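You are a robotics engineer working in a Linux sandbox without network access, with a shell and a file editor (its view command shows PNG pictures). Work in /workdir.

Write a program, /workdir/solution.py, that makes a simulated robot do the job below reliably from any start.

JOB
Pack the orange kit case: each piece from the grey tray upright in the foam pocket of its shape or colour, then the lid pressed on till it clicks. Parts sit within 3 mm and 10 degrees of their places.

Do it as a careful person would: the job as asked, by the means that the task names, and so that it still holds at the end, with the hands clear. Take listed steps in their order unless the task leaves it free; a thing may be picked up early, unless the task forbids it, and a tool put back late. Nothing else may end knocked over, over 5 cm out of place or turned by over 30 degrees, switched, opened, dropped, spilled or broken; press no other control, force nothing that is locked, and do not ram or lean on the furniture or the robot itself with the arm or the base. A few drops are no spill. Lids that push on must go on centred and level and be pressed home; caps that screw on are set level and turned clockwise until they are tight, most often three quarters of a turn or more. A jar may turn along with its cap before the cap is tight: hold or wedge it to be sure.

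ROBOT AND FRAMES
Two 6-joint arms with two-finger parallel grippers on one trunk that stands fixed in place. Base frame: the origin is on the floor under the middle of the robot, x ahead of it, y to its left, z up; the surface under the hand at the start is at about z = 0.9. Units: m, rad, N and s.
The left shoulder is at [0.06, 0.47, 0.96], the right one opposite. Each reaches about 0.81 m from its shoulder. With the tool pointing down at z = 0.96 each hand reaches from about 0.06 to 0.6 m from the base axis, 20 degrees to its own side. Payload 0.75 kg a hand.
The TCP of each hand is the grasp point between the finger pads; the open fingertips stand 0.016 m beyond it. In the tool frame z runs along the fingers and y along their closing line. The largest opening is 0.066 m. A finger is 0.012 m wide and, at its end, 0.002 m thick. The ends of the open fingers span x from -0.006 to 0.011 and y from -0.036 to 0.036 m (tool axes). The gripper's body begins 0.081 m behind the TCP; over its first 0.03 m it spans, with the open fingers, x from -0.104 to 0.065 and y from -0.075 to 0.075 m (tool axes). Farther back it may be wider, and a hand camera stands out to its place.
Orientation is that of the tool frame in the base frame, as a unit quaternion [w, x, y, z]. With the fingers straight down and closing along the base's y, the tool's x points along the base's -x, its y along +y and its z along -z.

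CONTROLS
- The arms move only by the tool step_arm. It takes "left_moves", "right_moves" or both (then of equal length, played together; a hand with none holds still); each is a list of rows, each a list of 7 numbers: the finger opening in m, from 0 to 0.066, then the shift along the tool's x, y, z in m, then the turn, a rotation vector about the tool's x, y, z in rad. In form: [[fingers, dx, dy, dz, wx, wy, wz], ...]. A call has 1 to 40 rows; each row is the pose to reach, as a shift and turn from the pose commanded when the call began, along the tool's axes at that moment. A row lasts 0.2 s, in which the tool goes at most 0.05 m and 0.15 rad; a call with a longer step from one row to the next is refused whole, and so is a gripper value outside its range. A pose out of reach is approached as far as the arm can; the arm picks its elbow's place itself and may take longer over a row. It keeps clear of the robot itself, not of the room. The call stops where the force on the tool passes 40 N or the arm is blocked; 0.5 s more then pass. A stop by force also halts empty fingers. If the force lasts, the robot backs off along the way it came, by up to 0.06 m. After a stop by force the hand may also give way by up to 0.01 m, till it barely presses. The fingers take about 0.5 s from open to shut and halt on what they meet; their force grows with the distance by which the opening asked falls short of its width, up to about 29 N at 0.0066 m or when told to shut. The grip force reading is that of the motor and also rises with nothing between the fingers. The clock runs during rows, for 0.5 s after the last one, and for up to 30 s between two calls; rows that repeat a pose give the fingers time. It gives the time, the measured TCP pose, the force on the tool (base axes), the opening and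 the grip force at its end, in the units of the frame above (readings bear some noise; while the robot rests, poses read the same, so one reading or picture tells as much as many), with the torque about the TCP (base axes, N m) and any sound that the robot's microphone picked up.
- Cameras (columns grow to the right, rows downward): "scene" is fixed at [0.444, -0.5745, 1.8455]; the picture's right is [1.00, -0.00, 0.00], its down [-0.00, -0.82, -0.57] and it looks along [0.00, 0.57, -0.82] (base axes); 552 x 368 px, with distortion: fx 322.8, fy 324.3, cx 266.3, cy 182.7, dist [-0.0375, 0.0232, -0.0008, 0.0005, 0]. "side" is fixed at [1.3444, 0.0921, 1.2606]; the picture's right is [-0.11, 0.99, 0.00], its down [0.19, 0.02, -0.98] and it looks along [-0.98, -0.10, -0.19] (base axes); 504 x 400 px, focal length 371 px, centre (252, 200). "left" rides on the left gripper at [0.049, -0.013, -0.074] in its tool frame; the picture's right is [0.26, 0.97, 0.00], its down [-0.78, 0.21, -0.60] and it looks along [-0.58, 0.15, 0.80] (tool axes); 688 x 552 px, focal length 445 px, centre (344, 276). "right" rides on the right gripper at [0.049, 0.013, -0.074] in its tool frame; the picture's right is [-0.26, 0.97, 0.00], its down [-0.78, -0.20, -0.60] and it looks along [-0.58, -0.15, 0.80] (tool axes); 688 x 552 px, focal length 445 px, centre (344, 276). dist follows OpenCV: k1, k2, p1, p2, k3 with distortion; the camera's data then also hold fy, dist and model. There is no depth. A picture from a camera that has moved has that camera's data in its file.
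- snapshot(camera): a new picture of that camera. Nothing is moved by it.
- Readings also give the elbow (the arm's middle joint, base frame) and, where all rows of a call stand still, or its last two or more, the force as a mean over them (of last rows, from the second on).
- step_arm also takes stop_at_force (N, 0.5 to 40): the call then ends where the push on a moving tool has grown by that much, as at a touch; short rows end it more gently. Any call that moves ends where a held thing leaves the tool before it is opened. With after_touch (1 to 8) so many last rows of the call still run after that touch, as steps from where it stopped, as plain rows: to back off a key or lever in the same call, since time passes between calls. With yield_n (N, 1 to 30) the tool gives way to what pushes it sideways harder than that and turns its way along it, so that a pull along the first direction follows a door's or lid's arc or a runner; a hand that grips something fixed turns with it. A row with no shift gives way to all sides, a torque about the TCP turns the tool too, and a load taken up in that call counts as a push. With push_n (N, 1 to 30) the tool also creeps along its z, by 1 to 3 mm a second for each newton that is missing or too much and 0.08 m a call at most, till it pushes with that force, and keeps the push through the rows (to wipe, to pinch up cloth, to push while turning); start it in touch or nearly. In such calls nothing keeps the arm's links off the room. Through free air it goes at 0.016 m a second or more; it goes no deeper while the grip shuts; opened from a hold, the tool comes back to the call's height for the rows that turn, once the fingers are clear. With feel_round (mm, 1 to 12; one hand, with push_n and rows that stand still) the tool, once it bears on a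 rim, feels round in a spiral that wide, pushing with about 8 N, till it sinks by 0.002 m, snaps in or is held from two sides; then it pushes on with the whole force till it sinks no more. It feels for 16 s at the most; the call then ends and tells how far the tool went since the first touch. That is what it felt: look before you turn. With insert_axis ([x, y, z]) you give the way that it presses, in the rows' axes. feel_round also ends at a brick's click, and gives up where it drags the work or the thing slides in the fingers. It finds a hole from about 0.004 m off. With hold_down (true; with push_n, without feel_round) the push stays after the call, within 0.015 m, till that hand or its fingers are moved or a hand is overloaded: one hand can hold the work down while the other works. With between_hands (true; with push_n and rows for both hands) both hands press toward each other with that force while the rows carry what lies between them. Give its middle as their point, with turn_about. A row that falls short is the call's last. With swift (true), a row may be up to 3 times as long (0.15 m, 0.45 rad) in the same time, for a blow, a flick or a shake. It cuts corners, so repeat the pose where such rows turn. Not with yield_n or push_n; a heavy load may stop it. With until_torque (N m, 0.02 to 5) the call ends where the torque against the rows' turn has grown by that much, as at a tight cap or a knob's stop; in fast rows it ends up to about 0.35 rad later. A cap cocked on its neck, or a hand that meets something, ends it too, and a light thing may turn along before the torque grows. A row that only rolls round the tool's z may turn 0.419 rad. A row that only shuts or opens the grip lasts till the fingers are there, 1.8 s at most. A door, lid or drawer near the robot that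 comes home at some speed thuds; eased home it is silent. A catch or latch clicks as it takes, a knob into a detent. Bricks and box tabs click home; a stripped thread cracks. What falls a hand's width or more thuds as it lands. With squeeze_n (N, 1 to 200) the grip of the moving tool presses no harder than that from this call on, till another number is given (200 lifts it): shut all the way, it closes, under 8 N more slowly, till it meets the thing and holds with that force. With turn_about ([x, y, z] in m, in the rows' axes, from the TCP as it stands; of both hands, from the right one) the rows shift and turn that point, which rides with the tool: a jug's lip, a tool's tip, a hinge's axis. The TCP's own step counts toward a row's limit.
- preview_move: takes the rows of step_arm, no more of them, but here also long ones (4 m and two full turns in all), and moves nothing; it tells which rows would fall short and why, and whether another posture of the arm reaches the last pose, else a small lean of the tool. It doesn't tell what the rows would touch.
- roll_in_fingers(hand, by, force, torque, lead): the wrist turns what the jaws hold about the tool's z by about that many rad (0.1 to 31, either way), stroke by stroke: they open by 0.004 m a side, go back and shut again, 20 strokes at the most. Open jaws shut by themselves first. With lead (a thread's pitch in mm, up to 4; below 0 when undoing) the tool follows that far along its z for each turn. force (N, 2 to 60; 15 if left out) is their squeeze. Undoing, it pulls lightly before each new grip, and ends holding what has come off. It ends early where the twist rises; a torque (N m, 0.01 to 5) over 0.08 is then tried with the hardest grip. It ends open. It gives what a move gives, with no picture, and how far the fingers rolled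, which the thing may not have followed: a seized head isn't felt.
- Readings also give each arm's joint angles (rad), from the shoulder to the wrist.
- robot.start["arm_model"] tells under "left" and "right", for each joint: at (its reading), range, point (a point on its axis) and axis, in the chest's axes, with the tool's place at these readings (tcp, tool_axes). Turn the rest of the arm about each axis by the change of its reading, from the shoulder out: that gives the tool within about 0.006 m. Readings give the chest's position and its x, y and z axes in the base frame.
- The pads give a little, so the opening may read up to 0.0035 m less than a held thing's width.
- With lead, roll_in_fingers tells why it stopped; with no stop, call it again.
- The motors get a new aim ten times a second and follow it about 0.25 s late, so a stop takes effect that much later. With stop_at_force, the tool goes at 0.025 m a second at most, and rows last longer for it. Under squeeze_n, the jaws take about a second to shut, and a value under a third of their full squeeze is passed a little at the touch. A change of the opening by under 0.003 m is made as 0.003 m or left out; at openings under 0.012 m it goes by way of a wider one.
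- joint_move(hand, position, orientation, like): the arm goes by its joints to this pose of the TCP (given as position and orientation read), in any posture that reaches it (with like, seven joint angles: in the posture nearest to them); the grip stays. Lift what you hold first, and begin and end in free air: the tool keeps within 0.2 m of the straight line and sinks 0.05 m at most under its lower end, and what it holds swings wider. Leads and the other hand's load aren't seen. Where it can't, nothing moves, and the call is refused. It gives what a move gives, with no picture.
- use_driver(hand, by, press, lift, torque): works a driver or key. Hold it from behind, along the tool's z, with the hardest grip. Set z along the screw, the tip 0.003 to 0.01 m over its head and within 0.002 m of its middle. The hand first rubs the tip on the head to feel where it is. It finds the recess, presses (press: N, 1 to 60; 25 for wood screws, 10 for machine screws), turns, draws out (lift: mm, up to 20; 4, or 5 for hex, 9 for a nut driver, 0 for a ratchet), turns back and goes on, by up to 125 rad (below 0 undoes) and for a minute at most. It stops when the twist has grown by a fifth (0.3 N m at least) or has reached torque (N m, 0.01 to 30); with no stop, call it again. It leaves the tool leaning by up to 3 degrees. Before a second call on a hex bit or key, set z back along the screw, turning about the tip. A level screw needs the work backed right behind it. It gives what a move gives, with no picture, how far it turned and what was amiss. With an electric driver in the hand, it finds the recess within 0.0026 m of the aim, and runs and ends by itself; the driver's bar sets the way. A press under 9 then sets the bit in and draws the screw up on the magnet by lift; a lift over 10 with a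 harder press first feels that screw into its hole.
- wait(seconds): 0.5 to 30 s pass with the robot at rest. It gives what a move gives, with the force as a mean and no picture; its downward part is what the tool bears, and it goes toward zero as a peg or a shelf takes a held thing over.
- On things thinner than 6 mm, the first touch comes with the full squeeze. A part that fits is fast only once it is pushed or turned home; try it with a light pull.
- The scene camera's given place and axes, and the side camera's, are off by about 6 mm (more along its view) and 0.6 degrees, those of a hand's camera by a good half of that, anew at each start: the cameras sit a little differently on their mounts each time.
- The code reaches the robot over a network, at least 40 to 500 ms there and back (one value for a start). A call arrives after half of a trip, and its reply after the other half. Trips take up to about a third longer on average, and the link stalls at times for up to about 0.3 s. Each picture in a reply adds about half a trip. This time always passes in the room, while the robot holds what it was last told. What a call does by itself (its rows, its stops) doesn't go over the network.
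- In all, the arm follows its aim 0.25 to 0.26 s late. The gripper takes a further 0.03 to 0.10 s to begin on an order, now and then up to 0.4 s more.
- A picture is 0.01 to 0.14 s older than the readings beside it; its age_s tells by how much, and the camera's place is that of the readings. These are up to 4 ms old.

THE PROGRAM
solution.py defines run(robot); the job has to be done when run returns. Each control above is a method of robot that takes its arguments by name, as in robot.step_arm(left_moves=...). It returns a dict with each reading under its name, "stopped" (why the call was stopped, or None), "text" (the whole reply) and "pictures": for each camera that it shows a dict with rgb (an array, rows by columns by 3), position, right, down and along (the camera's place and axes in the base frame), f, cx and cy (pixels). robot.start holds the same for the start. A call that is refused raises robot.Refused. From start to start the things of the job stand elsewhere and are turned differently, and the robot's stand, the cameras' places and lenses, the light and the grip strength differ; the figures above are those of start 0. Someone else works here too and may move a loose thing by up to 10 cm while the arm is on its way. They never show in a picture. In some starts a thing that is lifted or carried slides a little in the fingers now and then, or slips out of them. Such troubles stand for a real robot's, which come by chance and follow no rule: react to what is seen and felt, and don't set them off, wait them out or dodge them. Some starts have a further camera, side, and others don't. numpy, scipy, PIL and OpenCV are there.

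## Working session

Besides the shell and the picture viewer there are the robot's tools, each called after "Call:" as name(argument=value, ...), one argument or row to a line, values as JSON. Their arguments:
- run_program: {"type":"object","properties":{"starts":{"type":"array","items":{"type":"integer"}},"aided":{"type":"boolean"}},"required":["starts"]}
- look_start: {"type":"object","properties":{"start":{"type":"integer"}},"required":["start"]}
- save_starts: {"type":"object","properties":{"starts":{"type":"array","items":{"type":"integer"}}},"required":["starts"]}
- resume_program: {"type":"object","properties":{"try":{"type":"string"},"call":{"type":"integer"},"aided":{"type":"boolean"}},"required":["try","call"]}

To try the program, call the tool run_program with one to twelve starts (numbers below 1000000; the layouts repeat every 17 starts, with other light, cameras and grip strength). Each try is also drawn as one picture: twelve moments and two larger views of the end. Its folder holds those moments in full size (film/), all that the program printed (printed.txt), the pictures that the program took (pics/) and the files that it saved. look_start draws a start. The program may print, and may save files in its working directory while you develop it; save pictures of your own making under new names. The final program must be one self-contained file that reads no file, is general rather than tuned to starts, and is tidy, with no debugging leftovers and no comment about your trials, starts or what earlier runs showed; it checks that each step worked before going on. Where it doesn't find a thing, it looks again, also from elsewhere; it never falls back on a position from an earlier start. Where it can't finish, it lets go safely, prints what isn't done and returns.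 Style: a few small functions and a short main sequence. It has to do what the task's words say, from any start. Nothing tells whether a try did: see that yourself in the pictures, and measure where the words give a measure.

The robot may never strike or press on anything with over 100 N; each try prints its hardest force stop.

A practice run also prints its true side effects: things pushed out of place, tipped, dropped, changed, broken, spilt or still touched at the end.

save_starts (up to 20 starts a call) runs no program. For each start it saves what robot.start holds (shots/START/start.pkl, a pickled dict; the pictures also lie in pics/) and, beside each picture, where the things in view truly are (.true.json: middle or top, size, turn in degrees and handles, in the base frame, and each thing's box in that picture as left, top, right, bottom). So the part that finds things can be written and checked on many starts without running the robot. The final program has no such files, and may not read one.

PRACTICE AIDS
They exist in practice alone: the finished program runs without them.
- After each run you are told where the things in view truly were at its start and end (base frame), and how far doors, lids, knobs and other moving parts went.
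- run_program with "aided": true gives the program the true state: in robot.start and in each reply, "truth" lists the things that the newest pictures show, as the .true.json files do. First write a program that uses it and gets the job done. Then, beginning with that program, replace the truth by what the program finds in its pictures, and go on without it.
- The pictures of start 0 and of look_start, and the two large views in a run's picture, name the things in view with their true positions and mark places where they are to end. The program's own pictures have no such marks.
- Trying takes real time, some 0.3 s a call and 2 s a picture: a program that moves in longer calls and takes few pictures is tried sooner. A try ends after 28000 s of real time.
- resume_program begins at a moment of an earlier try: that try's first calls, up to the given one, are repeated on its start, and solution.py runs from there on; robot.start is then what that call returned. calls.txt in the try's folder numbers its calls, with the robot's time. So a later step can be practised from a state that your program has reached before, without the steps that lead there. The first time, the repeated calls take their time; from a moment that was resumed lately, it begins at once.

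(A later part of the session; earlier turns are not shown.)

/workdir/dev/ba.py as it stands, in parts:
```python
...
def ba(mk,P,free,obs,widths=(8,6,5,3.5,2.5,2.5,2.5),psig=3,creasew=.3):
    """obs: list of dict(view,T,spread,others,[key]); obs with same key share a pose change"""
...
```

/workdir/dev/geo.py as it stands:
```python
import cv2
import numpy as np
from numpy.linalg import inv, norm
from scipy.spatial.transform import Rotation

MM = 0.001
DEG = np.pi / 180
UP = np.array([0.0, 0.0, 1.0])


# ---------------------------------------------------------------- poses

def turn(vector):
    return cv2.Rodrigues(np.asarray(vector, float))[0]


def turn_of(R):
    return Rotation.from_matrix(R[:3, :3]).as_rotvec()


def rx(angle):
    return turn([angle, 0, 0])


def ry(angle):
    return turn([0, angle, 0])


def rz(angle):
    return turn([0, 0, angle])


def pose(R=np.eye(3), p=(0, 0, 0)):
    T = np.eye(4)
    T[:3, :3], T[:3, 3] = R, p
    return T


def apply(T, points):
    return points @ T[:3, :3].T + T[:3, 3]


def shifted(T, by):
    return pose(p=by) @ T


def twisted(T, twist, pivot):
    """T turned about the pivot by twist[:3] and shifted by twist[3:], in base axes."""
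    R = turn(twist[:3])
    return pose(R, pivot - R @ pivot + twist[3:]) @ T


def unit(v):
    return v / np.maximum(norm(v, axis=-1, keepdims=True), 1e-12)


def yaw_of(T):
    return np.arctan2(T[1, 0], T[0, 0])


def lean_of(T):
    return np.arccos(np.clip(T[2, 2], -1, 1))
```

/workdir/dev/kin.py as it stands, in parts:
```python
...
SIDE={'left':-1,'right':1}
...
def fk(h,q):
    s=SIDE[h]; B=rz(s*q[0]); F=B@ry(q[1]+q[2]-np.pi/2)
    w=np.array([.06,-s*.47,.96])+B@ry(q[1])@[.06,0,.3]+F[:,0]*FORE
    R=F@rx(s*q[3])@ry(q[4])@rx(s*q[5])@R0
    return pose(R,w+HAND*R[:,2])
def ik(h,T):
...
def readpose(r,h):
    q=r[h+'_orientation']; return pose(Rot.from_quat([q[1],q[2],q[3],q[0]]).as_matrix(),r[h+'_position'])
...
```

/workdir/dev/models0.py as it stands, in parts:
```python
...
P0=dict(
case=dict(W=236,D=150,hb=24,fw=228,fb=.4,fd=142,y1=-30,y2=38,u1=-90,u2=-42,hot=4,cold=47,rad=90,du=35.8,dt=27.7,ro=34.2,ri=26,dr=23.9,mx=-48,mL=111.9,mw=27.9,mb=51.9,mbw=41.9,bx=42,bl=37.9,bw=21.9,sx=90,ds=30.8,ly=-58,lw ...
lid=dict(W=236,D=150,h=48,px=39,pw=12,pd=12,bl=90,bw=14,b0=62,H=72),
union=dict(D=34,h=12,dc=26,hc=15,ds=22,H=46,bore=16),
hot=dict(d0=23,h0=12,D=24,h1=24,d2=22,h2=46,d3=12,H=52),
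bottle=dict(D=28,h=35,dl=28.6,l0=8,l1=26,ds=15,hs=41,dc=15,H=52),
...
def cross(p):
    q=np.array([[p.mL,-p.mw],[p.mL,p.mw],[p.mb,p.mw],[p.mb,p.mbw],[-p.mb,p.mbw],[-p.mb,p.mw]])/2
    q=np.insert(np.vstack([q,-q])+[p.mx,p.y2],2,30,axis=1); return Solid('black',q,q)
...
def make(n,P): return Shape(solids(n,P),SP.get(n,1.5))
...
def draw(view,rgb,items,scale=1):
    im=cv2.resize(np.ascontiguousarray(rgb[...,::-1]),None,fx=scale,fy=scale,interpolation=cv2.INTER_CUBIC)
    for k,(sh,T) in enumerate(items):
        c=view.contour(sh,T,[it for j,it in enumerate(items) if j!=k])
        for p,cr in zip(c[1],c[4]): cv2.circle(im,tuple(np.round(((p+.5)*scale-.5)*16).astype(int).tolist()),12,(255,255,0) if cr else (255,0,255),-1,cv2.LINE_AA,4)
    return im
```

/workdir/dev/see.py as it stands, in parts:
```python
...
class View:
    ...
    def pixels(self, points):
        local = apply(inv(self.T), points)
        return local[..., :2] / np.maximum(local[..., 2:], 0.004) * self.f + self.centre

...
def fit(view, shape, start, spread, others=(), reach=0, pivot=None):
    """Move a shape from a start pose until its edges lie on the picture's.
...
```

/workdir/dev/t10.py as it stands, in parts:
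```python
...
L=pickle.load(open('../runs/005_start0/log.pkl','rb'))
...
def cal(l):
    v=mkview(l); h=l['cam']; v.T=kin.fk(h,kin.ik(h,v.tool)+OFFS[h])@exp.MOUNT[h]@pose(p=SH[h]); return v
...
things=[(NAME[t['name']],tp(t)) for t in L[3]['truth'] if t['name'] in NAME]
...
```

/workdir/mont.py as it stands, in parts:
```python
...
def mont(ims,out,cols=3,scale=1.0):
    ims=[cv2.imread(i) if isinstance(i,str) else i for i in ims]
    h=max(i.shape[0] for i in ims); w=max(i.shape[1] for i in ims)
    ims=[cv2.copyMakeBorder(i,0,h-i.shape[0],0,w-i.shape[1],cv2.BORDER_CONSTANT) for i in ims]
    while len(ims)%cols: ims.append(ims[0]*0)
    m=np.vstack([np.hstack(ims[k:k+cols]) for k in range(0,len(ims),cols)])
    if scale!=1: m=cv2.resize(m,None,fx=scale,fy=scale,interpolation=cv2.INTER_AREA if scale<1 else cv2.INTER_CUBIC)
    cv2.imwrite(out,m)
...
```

View /workdir/v/a.png

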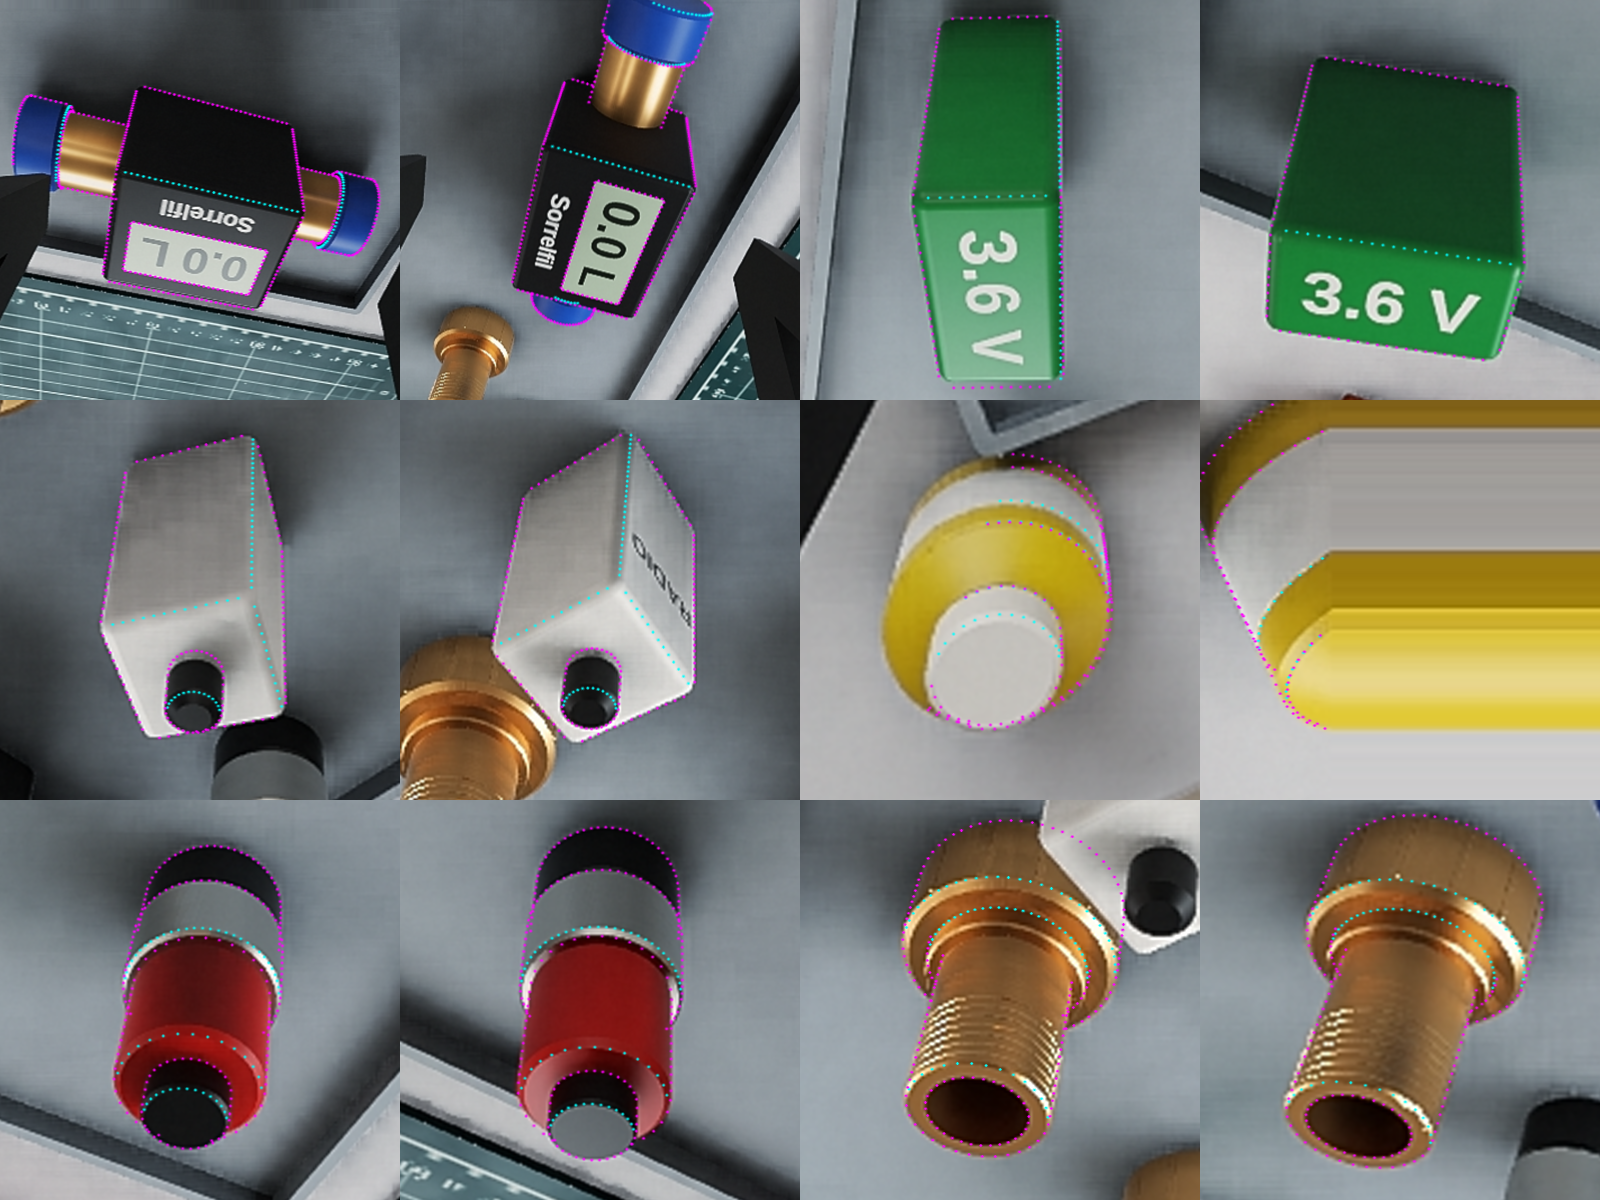

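```bash
cd /workdir/dev && python - <<'E'
import re
s=open('models0.py').read()
s=re.sub(r'union=dict.*','union=dict(D=34.2,h=14.5,dc=25.8,hc=16.5,ds=20.6,H=46,bore=15),',s)
s=re.sub(r'hot=dict\(d0.*','hot=dict(d0=23,h0=11.6,D=24,h1=25,d2=20.8,h2=46.5,d3=11.7,H=52),',s)
s=re.sub(r'bottle=dict.*','bottle=dict(D=29,h=35,dl=29.3,l0=8.5,l1=26,ds=15.5,hs=42,dc=15.6,H=52),',s)
s=re.sub(r'meter=dict.*','meter=dict(W=49.5,D=39.5,H=46,dp=22,zp=13,xp=42.5,dc=26,L=55,sw=38,sd=18,sy=4),',s)
open('models0.py','w').write(s)
E
cat > t12.py <<'E'
from t10 import *
ims=[]
V={i:cal(L[i]) for i in list(range(0,1))+list(range(3,16))}
shp=[make(n,P0[n]) for n,_ in things]
OFF=np.array([-3.3,3.3,-2.2])*MM
L4=pickle.load(open('../runs/004_start0/log.pkl','rb'))
V4={i:cal(L4[i]) for i in range(7,15)}
for name,free,VV in [('bottle',[k for k in P0['bottle'] if k!='H'],V),('lid',[k for k in P0['lid'] if k!='W'],V4),('tray',['D','t','H'],V)]:
    obs=[]
    for k,(n,T0) in enumerate(things):
        if n!=name: continue
        for i,v in VV.items():
            oth=[(shp[j],shifted(things[j][1],OFF)) for j in range(8) if j!=k]
            T,q,cnt=fit(v,shp[k],shifted(T0,OFF),[.001,.001,.02,.004,.004,.002] if n!='lid' else [.02]*3+[.005]*3,oth,reach=28)
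            print(i,round(q,2),cnt,(T-T0)[:3,3]/MM,end=' | ')
            if cnt>60 and q>.3: obs.append(dict(view=v,T=T,spread=[.004,.004,.05,.005,.005,.002] if n!='lid' else [.03]*3+[.005]*3,others=oth,arg=n,size=cnt*1/norm(T[:3,3]-v.T[:3,3])))
    print(name,len(obs))
    P=ba(lambda P,a:make(a,P),P0[name],free,obs,(12,8,6,6,5,5,3.5,3.5,2.5,2.5,2.5)[2*(name=='bottle'):],psig=2,creasew=.5)
    for o in sorted(obs,key=lambda o:-o['q'])[:4 if name=='lid' else 1]:
        v,T=o['view'],o['T']; sh=make(o['arg'],P)
        if name!='bottle': ims.append(draw(v,v.rgb,[(sh,T)])); continue
        c=v.pixels(apply(T,sh.centre)); r=v.f*sh.radius/norm(apply(T,sh.centre)-v.T[:3,3])*1.05; s=200/r
        im=draw(v,v.rgb,[(sh,T)],s); ims.append(cv2.getRectSubPix(im,(400,400),tuple(float(x) for x in c*s)))
mont(ims,'../v/a.png',3,.8)
E
python t12.py
```

```text
0 0.5 223 [-3.8  3.1 -2.4] | 3 0.0 0 [-3.3  3.3 -2.2] | 4 0.0 0 [-3.3  3.3 -2.2] | 5 0.0 0 [-3.3  3.3 -2.2] | 6 0.49 337 [-4.7  4.3  0.3] | 7 0.5 336 [-4.3  4.7  0.2] | 8 0.5 341 [-5.1  4.   0.3] | 9 0.0 0 [-3.3  3.3 -2.2] | 10 0.0 0 [-3.3  3.3 -2.2] | 11 0.0 0 [-3.3  3.3 -2.2] | 12 0.0 0 [-3.3  3.3 -2.2] | 13 0.0 0 [-3.3  3.3 -2.2] | 14 0.0 0 [-3.3  3.3 -2.2] | 15 0.56 114 [-4.8  4.3 -0.4] | bottle 5
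med res 0.31 q [46 48 50 50 54]
D=29.41(±0.12), h=36.19(±0.11), dl=29.84(±0.13), l0=9.24(±0.14), l1=26.92(±0.24), ds=16.61(±0.36), hs=42.17(±0.29), dc=16.41(±0.10)
7 0.56 375 [ 2.6 -0.8 -2. ] | 8 0.38 427 [ 3.3 -1.3 -2.8] | 9 0.52 395 [ 2.8 -0.6 -2.9] | 10 0.43 298 [ 3.6 -0.1 -2.8] | 11 0.74 289 [ 3.3  0.6 -2. ] | 12 0.47 282 [ 2.   0.6 -1.4] | 13 0.45 268 [ 4.7  2.6 -2.4] | 14 0.48 164 [-0.8 10.1  2.4] | lid 8
med res 0.19 q [58 47 60 40 74 48 41 48]
D=149.76(±0.11), h=47.25(±0.21), px=39.04(±0.12), pw=11.96(±0.24), pd=13.77(±0.15), bl=89.46(±0.20), bw=13.34(±0.07), b0=61.47(±0.26), H=73.41(±0.23)
0 0.52 197 [-7.   0.2 -3.4] | 3 0.69 68 [5.2 3.4 0.8] | 4 0.41 195 [-4.6  7.2 -3. ] | 5 0.48 212 [-3.7  0.9 -3.5] | 6 0.54 161 [-5.4  6.  -1.2] | 7 0.55 199 [-4.6  4.6 -1.1] | 8 0.52 133 [-4.7  4.3 -2.1] | 9 0.56 208 [-5.5  3.6 -2.9] | 10 0.55 205 [-1.2  1.  -0.4] | 11 0.54 62 [-2.4  2.2 -2.4] | 12 0.39 112 [-1.9  7.  -3. ] | 13 0.49 83 [-6.6  2.1 -0.1] | 14 0.55 140 [-5.2  5.3 -2.9] | 15 0.52 143 [-1.4  2.3 -0.7] | tray 14
med res 0.60 q [62 69 44 49 70 65 63 59 58 63 39 62 61 54]
D=190.09(±0.36), t=2.62(±0.04), H=11.35(±0.09)
```

View /workdir/v/a.png

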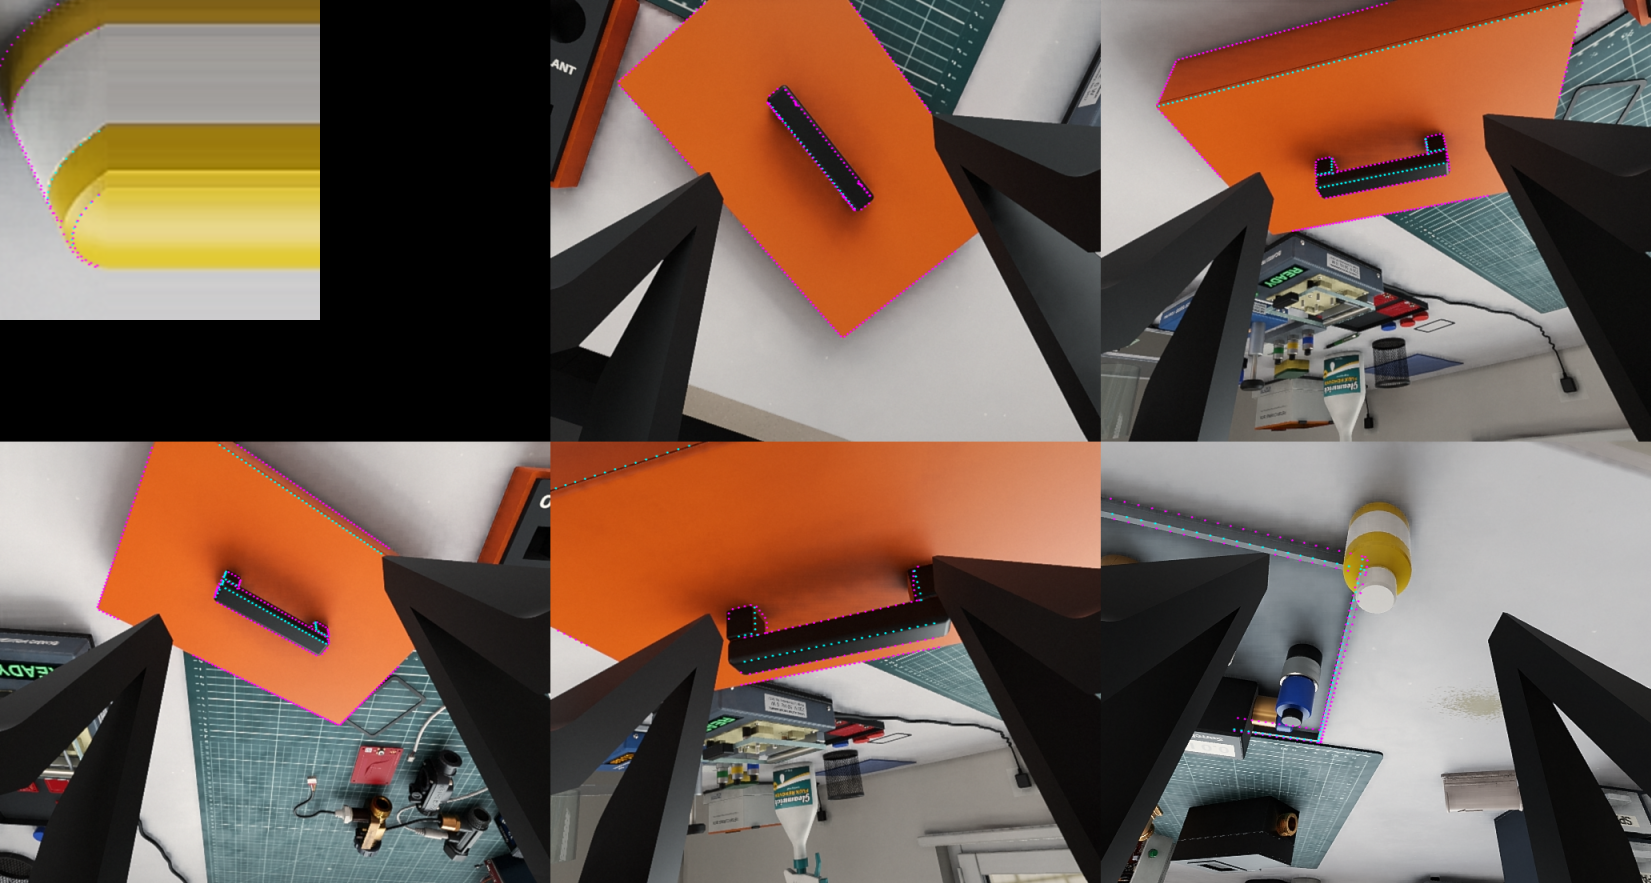

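```bash
cd /workdir && python - <<'E'
import re
s=open('dev/models0.py').read()
s=re.sub(r'bottle=dict.*','bottle=dict(D=29,h=35.6,dl=29.4,l0=9,l1=26.7,ds=16,hs=42,dc=16,H=52),',s)
s=re.sub(r'lid=dict.*','lid=dict(W=236,D=150,h=46,px=39,pw=12,pd=13.8,bl=89.6,bw=13.6,b0=60,H=72),',s)
s=re.sub(r'tray=dict.*','tray=dict(W=300,D=190,t=3,H=11,h=4),',s)
open('dev/models0.py','w').write(s)
E
cut -c1-170 runs/006_start0/printed.txt; head -c 1500 runs/006_start0/calls.txt
```

```text
0 [-2.  12.4 -5.1  2.2  9.7  3.8] [-1.8 13.1 -5.6  0.6  8.6  4.3] [-1.1, 0.1, 1.5] 7.3
4 [-1.5 13.1 -1.5  2.9  7.1  4. ] [-1.8 14.1 -3.6  3.6  9.6  2.3] [-0.6, 0.1, 0.6] 8.4
8 [-1.1 15.7 -1.1 19.3  9.4 -1. ] [-1.8 18.1 -3.6 17.6  9.6 -2.7] [0.0, 0.1, 0.4] 9.6
12 [ 4.6 20.5 -0.9  6.9 13.5 14.3] [ 4.2 21.1 -3.6 10.6 15.6  9.3] [-1.0, 2.0, 0.8] 10.8
16 [ 9.6 24.9 -1.5 13.3 18.3 10.4] [ 9.2 27.1 -3.6 12.6 18.6  9.3] [-1.7, 2.0, -0.2] 11.9
20 [16.  25.4  0.4 17.5 14.7 19.4] [16.2 28.1 -3.6 15.6 18.6 18.3] [-1.5, 0.2, -0.1] 13.1
24 [20.8 33.1 -6.4 15.9 24.1 28.5] [19.2 34.1 -8.6 15.6 25.6 25.3] [-2.3, 2.6, -1.2] 14.3
28 [25.4 33.2 -6.6 18.9 25.7 33.5] [25.2 35.1 -8.6 19.6 27.6 30.3] [-1.8, 3.1, -0.6] 15.4
32 [27.7 36.4 -9.6 31.8 29.1 34.9] [ 26.2  37.1 -10.6  31.6  27.6  32.3] [-1.3, 2.9, 0.5] 16.6
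36 [ 31.5  41.6 -16.   36.   39.3  33. ] [ 32.2  42.1 -17.6  35.6  39.6  32.3] [-3.8, 2.2, -1.2] 17.8
40 [ 33.3  47.  -21.6  40.8  41.5  35.2] [ 33.2  48.1 -22.6  40.6  43.6  36.3] [-2.2, 3.2, -0.4] 18.9
36 [ 34.6  46.3 -20.5  27.4  40.7  44.9] [ 33.2  48.1 -22.6  29.6  43.6  41.3] [-1.0, 1.1, -0.2] 20.1
32 [ 33.7  46.4 -21.4  36.3  35.5  30.3] [ 33.2  48.1 -22.6  35.6  36.6  29.3] [-0.5, -0.9, -0.3] 21.3
28 [ 33.8  46.2 -21.1  32.   35.2  27.9] [ 33.2  48.1 -22.6  31.6  36.6  27.3] [1.6, -0.9, 0.8] 22.4
24 [ 32.4  45.2 -17.1  19.7  26.3  27. ] [ 33.2  48.1 -21.6  17.6  29.6  29.3] [0.6, -1.1, 0.7] 23.6
20 [ 27.   46.2 -12.3  22.1  22.6  27.7] [ 28.2  48.1 -14.6  19.6  22.6  29.3] [2.4, -2.5, 1.1] 24.8
16 [25.2 46.  -8.1 18.  16.8 23.3] [25.2 48.1 -8.6 19.6 16.6 22.3] [1.3, -2.2, 0.4] 25.9
12 [19.1 45.1 -7.5  6.1 16.6 18.5] [19.2 46.1 -8.6  9.6 16.6 16.3] [1.3, -2.9, -0.1] 27.1
8 [18.6 43.2 -6.2  5.1 17.5 15.7] [18.2 44.1 -8.6  5.6 18.6 15.3] [1.4, -2.5, -0.8] 28.3
4 [12.7 37.2 -5.5  5.4 15.3  8.9] [12.2 39.1 -7.6  5.6 15.6  8.3] [2.3, -3.1, 0.6] 29.5
0 [ 7.2 34.5  0.  -1.2 10.4  0.2] [ 7.2 35.1 -1.6 -1.4  9.6 -0.7] [1.9, -2.0, -0.3] 30.6
-4 [ 1.3 28.7  7.4 -0.6 -0.1 -1. ] [ 2.2 30.1  5.4 -1.4 -0.4 -0.7] [2.3, -2.8, 1.3] 31.8
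-8 [-1.1 27.1  9.3 -1.7 -3.4 -7.4] [-1.8 28.1  6.4 -1.4 -2.4 -5.7] [1.5, -2.8, -0.7] 33.0
-12 [ -4.   21.1  16.  -11.   -6.4 -10.2] [ -4.8  23.1  13.4  -8.4  -5.4 -12.7] [2.3, -1.3, 1.1] 34.1
-16 [ -7.2  18.1  20.4 -15.7 -10.  -10.9] [ -6.8  21.1  15.4 -15.4  -5.4 -12.7] [2.6, -2.0, 0.1] 35.3
w [ -7.8  17.6  21.  -15.3 -10.  -11.8] [ -6.8  20.1  15.4 -15.4  -5.4 -12.7] [0.4629, 0.0664, 0.9826]
w [ -8.1  17.   21.5 -15.  -10.  -12.2] [ -8.8  20.1  17.4 -15.4  -7.4 -12.7] [0.4629, 0.0666, 0.9827]
w [ -7.9  17.3  21.1 -15.1  -9.9 -12. ] [ -8.8  20.1  17.4 -15.4  -7.4 -12.7] [0.4629, 0.0665, 0.9827]
jm 0 [-4.5 16.9 20.2 -7.6 -0.3  4.2] [-4.8 20.1 17.4 -8.4  1.6  4.3] 40.8
jm 0 [-2.5 18.  17.8 -9.1  1.1  6.9] [-2.8 20.1 17.4 -8.4  1.6  4.3] 41.5
jm 10 [ 4.  17.4 11.9  9.6  8.3  5.8] [ 4.2 20.1  8.4 10.6 11.6  4.3] 42.3
jm 20 [13.4 28.1 -0.5 18.8 21.9 17. ] [14.2 30.1 -1.6 17.6 22.6 16.3] 43.1
jm 24 [19.5 30.3 -1.5 17.8 21.7 23.5] [19.2 32.1 -3.6 17.6 22.6 23.3] 43.9
jm 28 [23.5 33.6 -4.8 20.2 23.6 31. ] [23.2 35.1 -8.6 21.6 25.6 29.3] 44.6
jm 32 [23.8 38.9 -8.1 35.7 24.8 26.4] [ 25.2  41.1 -10.6  35.6  27.6  27.3] 45.4
jm 20 [24.6 39.6 -9.8 27.2 23.6 17.4] [ 25.2  41.1 -10.6  28.6  23.6  15.3] 46.2
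jm 10 [17.8 39.1 -9.3  6.6 17.8 16.2] [ 18.2  41.1 -10.6   7.6  18.6  15.3] 47.0
jm 0 [ 5.3 34.4  2.9  3.5  2.7  3.7] [ 4.2 35.1  1.4  5.6  2.6 -0.7] 47.7
jm -4 [-0.7 29.7  9.3  2.4 -2.8 -8.3] [ 0.2 32.1  6.4  2.6 -0.4 -9.7] 48.5
jm -8 [-1.  27.2  9.8 -6.  -2.3 -7. ] [-1.8 28.1  6.4 -8.4 -0.4 -5.7] 49.3
jm -12 [ -4.7  23.1  11.9 -13.6  -1.7  -5. ] [ -4.8  25.1  10.4 -11.4  -0.4  -5.7] 50.0
1 1.4 s joint_move
2 3.7 s step_arm
3 6.1 s step_arm
4 7.3 s step_arm
5 8.4 s step_arm
6 9.6 s step_arm
7 10.8 s step_arm
8 11.9 s step_arm
9 13.1 s step_arm
10 14.3 s step_arm
11 15.4 s step_arm
12 16.6 s step_arm
13 17.8 s step_arm
14 18.9 s step_arm
15 20.1 s step_arm
16 21.3 s step_arm
17 22.4 s step_arm
18 23.6 s step_arm
19 24.8 s step_arm
20 25.9 s step_arm
21 27.1 s step_arm
22 28.3 s step_arm
23 29.5 s step_arm
24 30.6 s step_arm
25 31.8 s step_arm
26 33.0 s step_arm
27 34.1 s step_arm
28 35.3 s step_arm
29 36.9 s wait
30 38.4 s wait
31 40.0 s wait
32 40.8 s joint_move
33 41.5 s joint_move
34 42.3 s joint_move
35 43.1 s joint_move
36 43.9 s joint_move
37 44.6 s joint_move
38 45.4 s joint_move
39 46.2 s joint_move
40 47.0 s joint_move
41 47.7 s joint_move
42 48.5 s joint_move
43 49.3 s joint_move
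44 50.0 s joint_move
```

```bash
cd /workdir/dev && cat > t13.py <<'E'
from geo import *
import kin,pickle,glob,json
np.set_printoptions(precision=1,suppress=True,linewidth=170)
M=pickle.load(open('../runs/005_start0/moves.pkl','rb'))
def lev(h,q):
    T=kin.fk(h,q); s=kin.SIDE[h]; B=rz(s*q[0]); F=B@ry(q[1]+q[2]-np.pi/2); sh=np.array([.06,-s*.47,.96])
    el=sh+B@ry(q[1])@[.06,0,.3]; w=T[:3,3]-.2*T[:3,2]; c=T[:3,3]-.12*T[:3,2]-.015*T[:3,0]
    g=lambda p,o,a: np.cross(p-o,-UP)@a
    return [[0,0],[g(el,sh,B[:,1]),g(c,el,B[:,1])],[g(w,el,B[:,1]),g(c,w,B[:,1])],[g(c,w,s*F[:,0]),0],[g(c,w,(F@rx(s*q[3]))[:,1]),0],[g(c,w,s*T[:3,2]),0]]
for h in ('left','right'):
    D=[m for m in M if m['h']==h]; Q=np.array([kin.ik(h,m['cmd']) for m in D]); R=np.array([kin.ik(h,kin.readpose(m['r'],h)) for m in D])
    same=np.array([norm(a['cmd'][:3,:3]-b['cmd'][:3,:3])<1e-6 for a,b in zip(D,D[1:])])
    Lv=np.array([lev(h,q) for q in Q])[1:]; dq=np.diff(Q,axis=0); E=(R-Q)[1:]*1000
    for j in range(6):
        k=same&(abs(dq[:,j])>.03)&(Q[1:,1]>-9)&np.array([m['cmd'][2,3]<1.079 for m in D[1:]])
        if j in(0,3,5): k=same&np.array([m['cmd'][2,3]<1.079 for m in D[1:]])
        A=np.c_[Lv[:,j],np.sign(dq[:,j])*(abs(dq[:,j])>.02)][k]; x=np.linalg.lstsq(A,E[k,j],rcond=None)[0]
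        print(h,j,k.sum(),(dq[k,j]>0).sum(),x,'rms %.1f'%np.std(A@x-E[k,j]))
for s in range(17):
    r=pickle.load(open(f'../shots/{s}/start.pkl','rb')); t={x['name']:x for f in glob.glob(f'../shots/{s}/pics/*.true.json') for x in (lambda d:d if isinstance(d,list) else d['things'])(json.load(open(f)))}
    print(s,r['chest position'],[(t[n]['centre'][:2],t[n]['yaw']) for n in ('kit goods tray','orange kit case','orange case lid') if n in t])
E
python t13.py
```

```text
left 0 21 5 [0. 0. 0.] rms 4.0
left 1 2 2 [119.   -7.8  -0.2] rms 0.0
left 2 21 21 [ 665.1   12.3 -191.9] rms 7.4
left 3 21 7 [95.3  0.  -0.2] rms 2.6
left 4 21 0 [159.5   0.    1.1] rms 5.3
left 5 21 12 [-54.5   0.   -3.3] rms 2.8
right 0 8 0 [0. 0. 0.] rms 3.0
right 1 6 0 [479.5 106.1 102.5] rms 6.0
right 2 8 8 [-6846.3  -301.5  2064.7] rms 11.3
right 3 8 2 [825.6   0.   32. ] rms 4.8
right 4 8 0 [250.2   0.    2.9] rms 6.7
right 5 8 7 [-354.1    0.   -11.4] rms 4.5
0 [-0.0002, -0.0, 0.96] [([0.475, 0.332], -90.0), ([0.515, 0.02], -90.0), ([0.541, -0.264], 63.0)]
1 [0.0001, -0.0001, 0.9601] [([0.474, 0.272], -87.0), ([0.515, -0.03], -90.0), ([0.575, -0.343], -178.0)]
2 [-0.0001, -0.0, 0.96] [([0.479, 0.184], -91.0), ([0.515, -0.13], -90.0), ([0.448, -0.398], 86.0)]
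3 [0.0001, -0.0, 0.96] [([0.475, 0.282], -90.0), ([0.515, -0.03], -90.0), ([0.556, -0.313], -55.0)]
4 [-0.0, -0.0002, 0.9599] [([0.425, 0.232], -90.0), ([0.465, -0.08], -90.0), ([0.504, -0.355], -41.0)]
5 [-0.0001, -0.0001, 0.9598] [([0.425, 0.282], -90.0), ([0.465, -0.03], -90.0), ([0.476, -0.306], 61.0)]
6 [-0.0002, 0.0001, 0.9599] [([0.425, 0.232], -90.0), ([0.465, -0.08], -90.0), ([0.511, -0.382], 19.0)]
7 [-0.0003, 0.0001, 0.96] [([0.425, 0.233], -90.0), ([0.465, -0.08], -90.0), ([0.394, -0.384], -72.0)]
8 [0.0, 0.0001, 0.9598] [([0.461, 0.196], -90.0), ([0.515, -0.13], -90.0), ([0.445, -0.422], -2.0)]
9 [-0.0002, -0.0, 0.9601] [([0.434, 0.246], -88.0), ([0.465, -0.08], -90.0), ([0.488, -0.324], 174.0)]
10 [0.0001, -0.0, 0.96] [([0.453, 0.355], -94.0), ([0.467, -0.348], 179.0)]
11 [0.0, -0.0, 0.96] [([0.525, 0.332], -90.0), ([0.565, 0.02], -90.0), ([0.501, -0.282], -5.0)]
12 [0.0, -0.0001, 0.9599] [([0.425, 0.232], -90.0), ([0.465, -0.08], -90.0), ([0.415, -0.411], 67.0)]
13 [0.0001, -0.0, 0.9601] [([0.493, 0.322], -87.0), ([0.565, 0.02], -90.0), ([0.496, -0.325], -166.0)]
14 [0.0, 0.0, 0.9601] [([0.538, 0.247], -84.0), ([0.615, -0.08], -90.0), ([0.57, -0.385], 86.0)]
15 [0.0001, -0.0, 0.9601] [([0.425, 0.232], -90.0), ([0.465, -0.08], -90.0), ([0.46, -0.337], -2.0)]
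16 [0.0001, 0.0001, 0.9599] [([0.425, 0.282], -90.0), ([0.465, -0.03], -90.0), ([0.41, -0.36], 91.0)]
```

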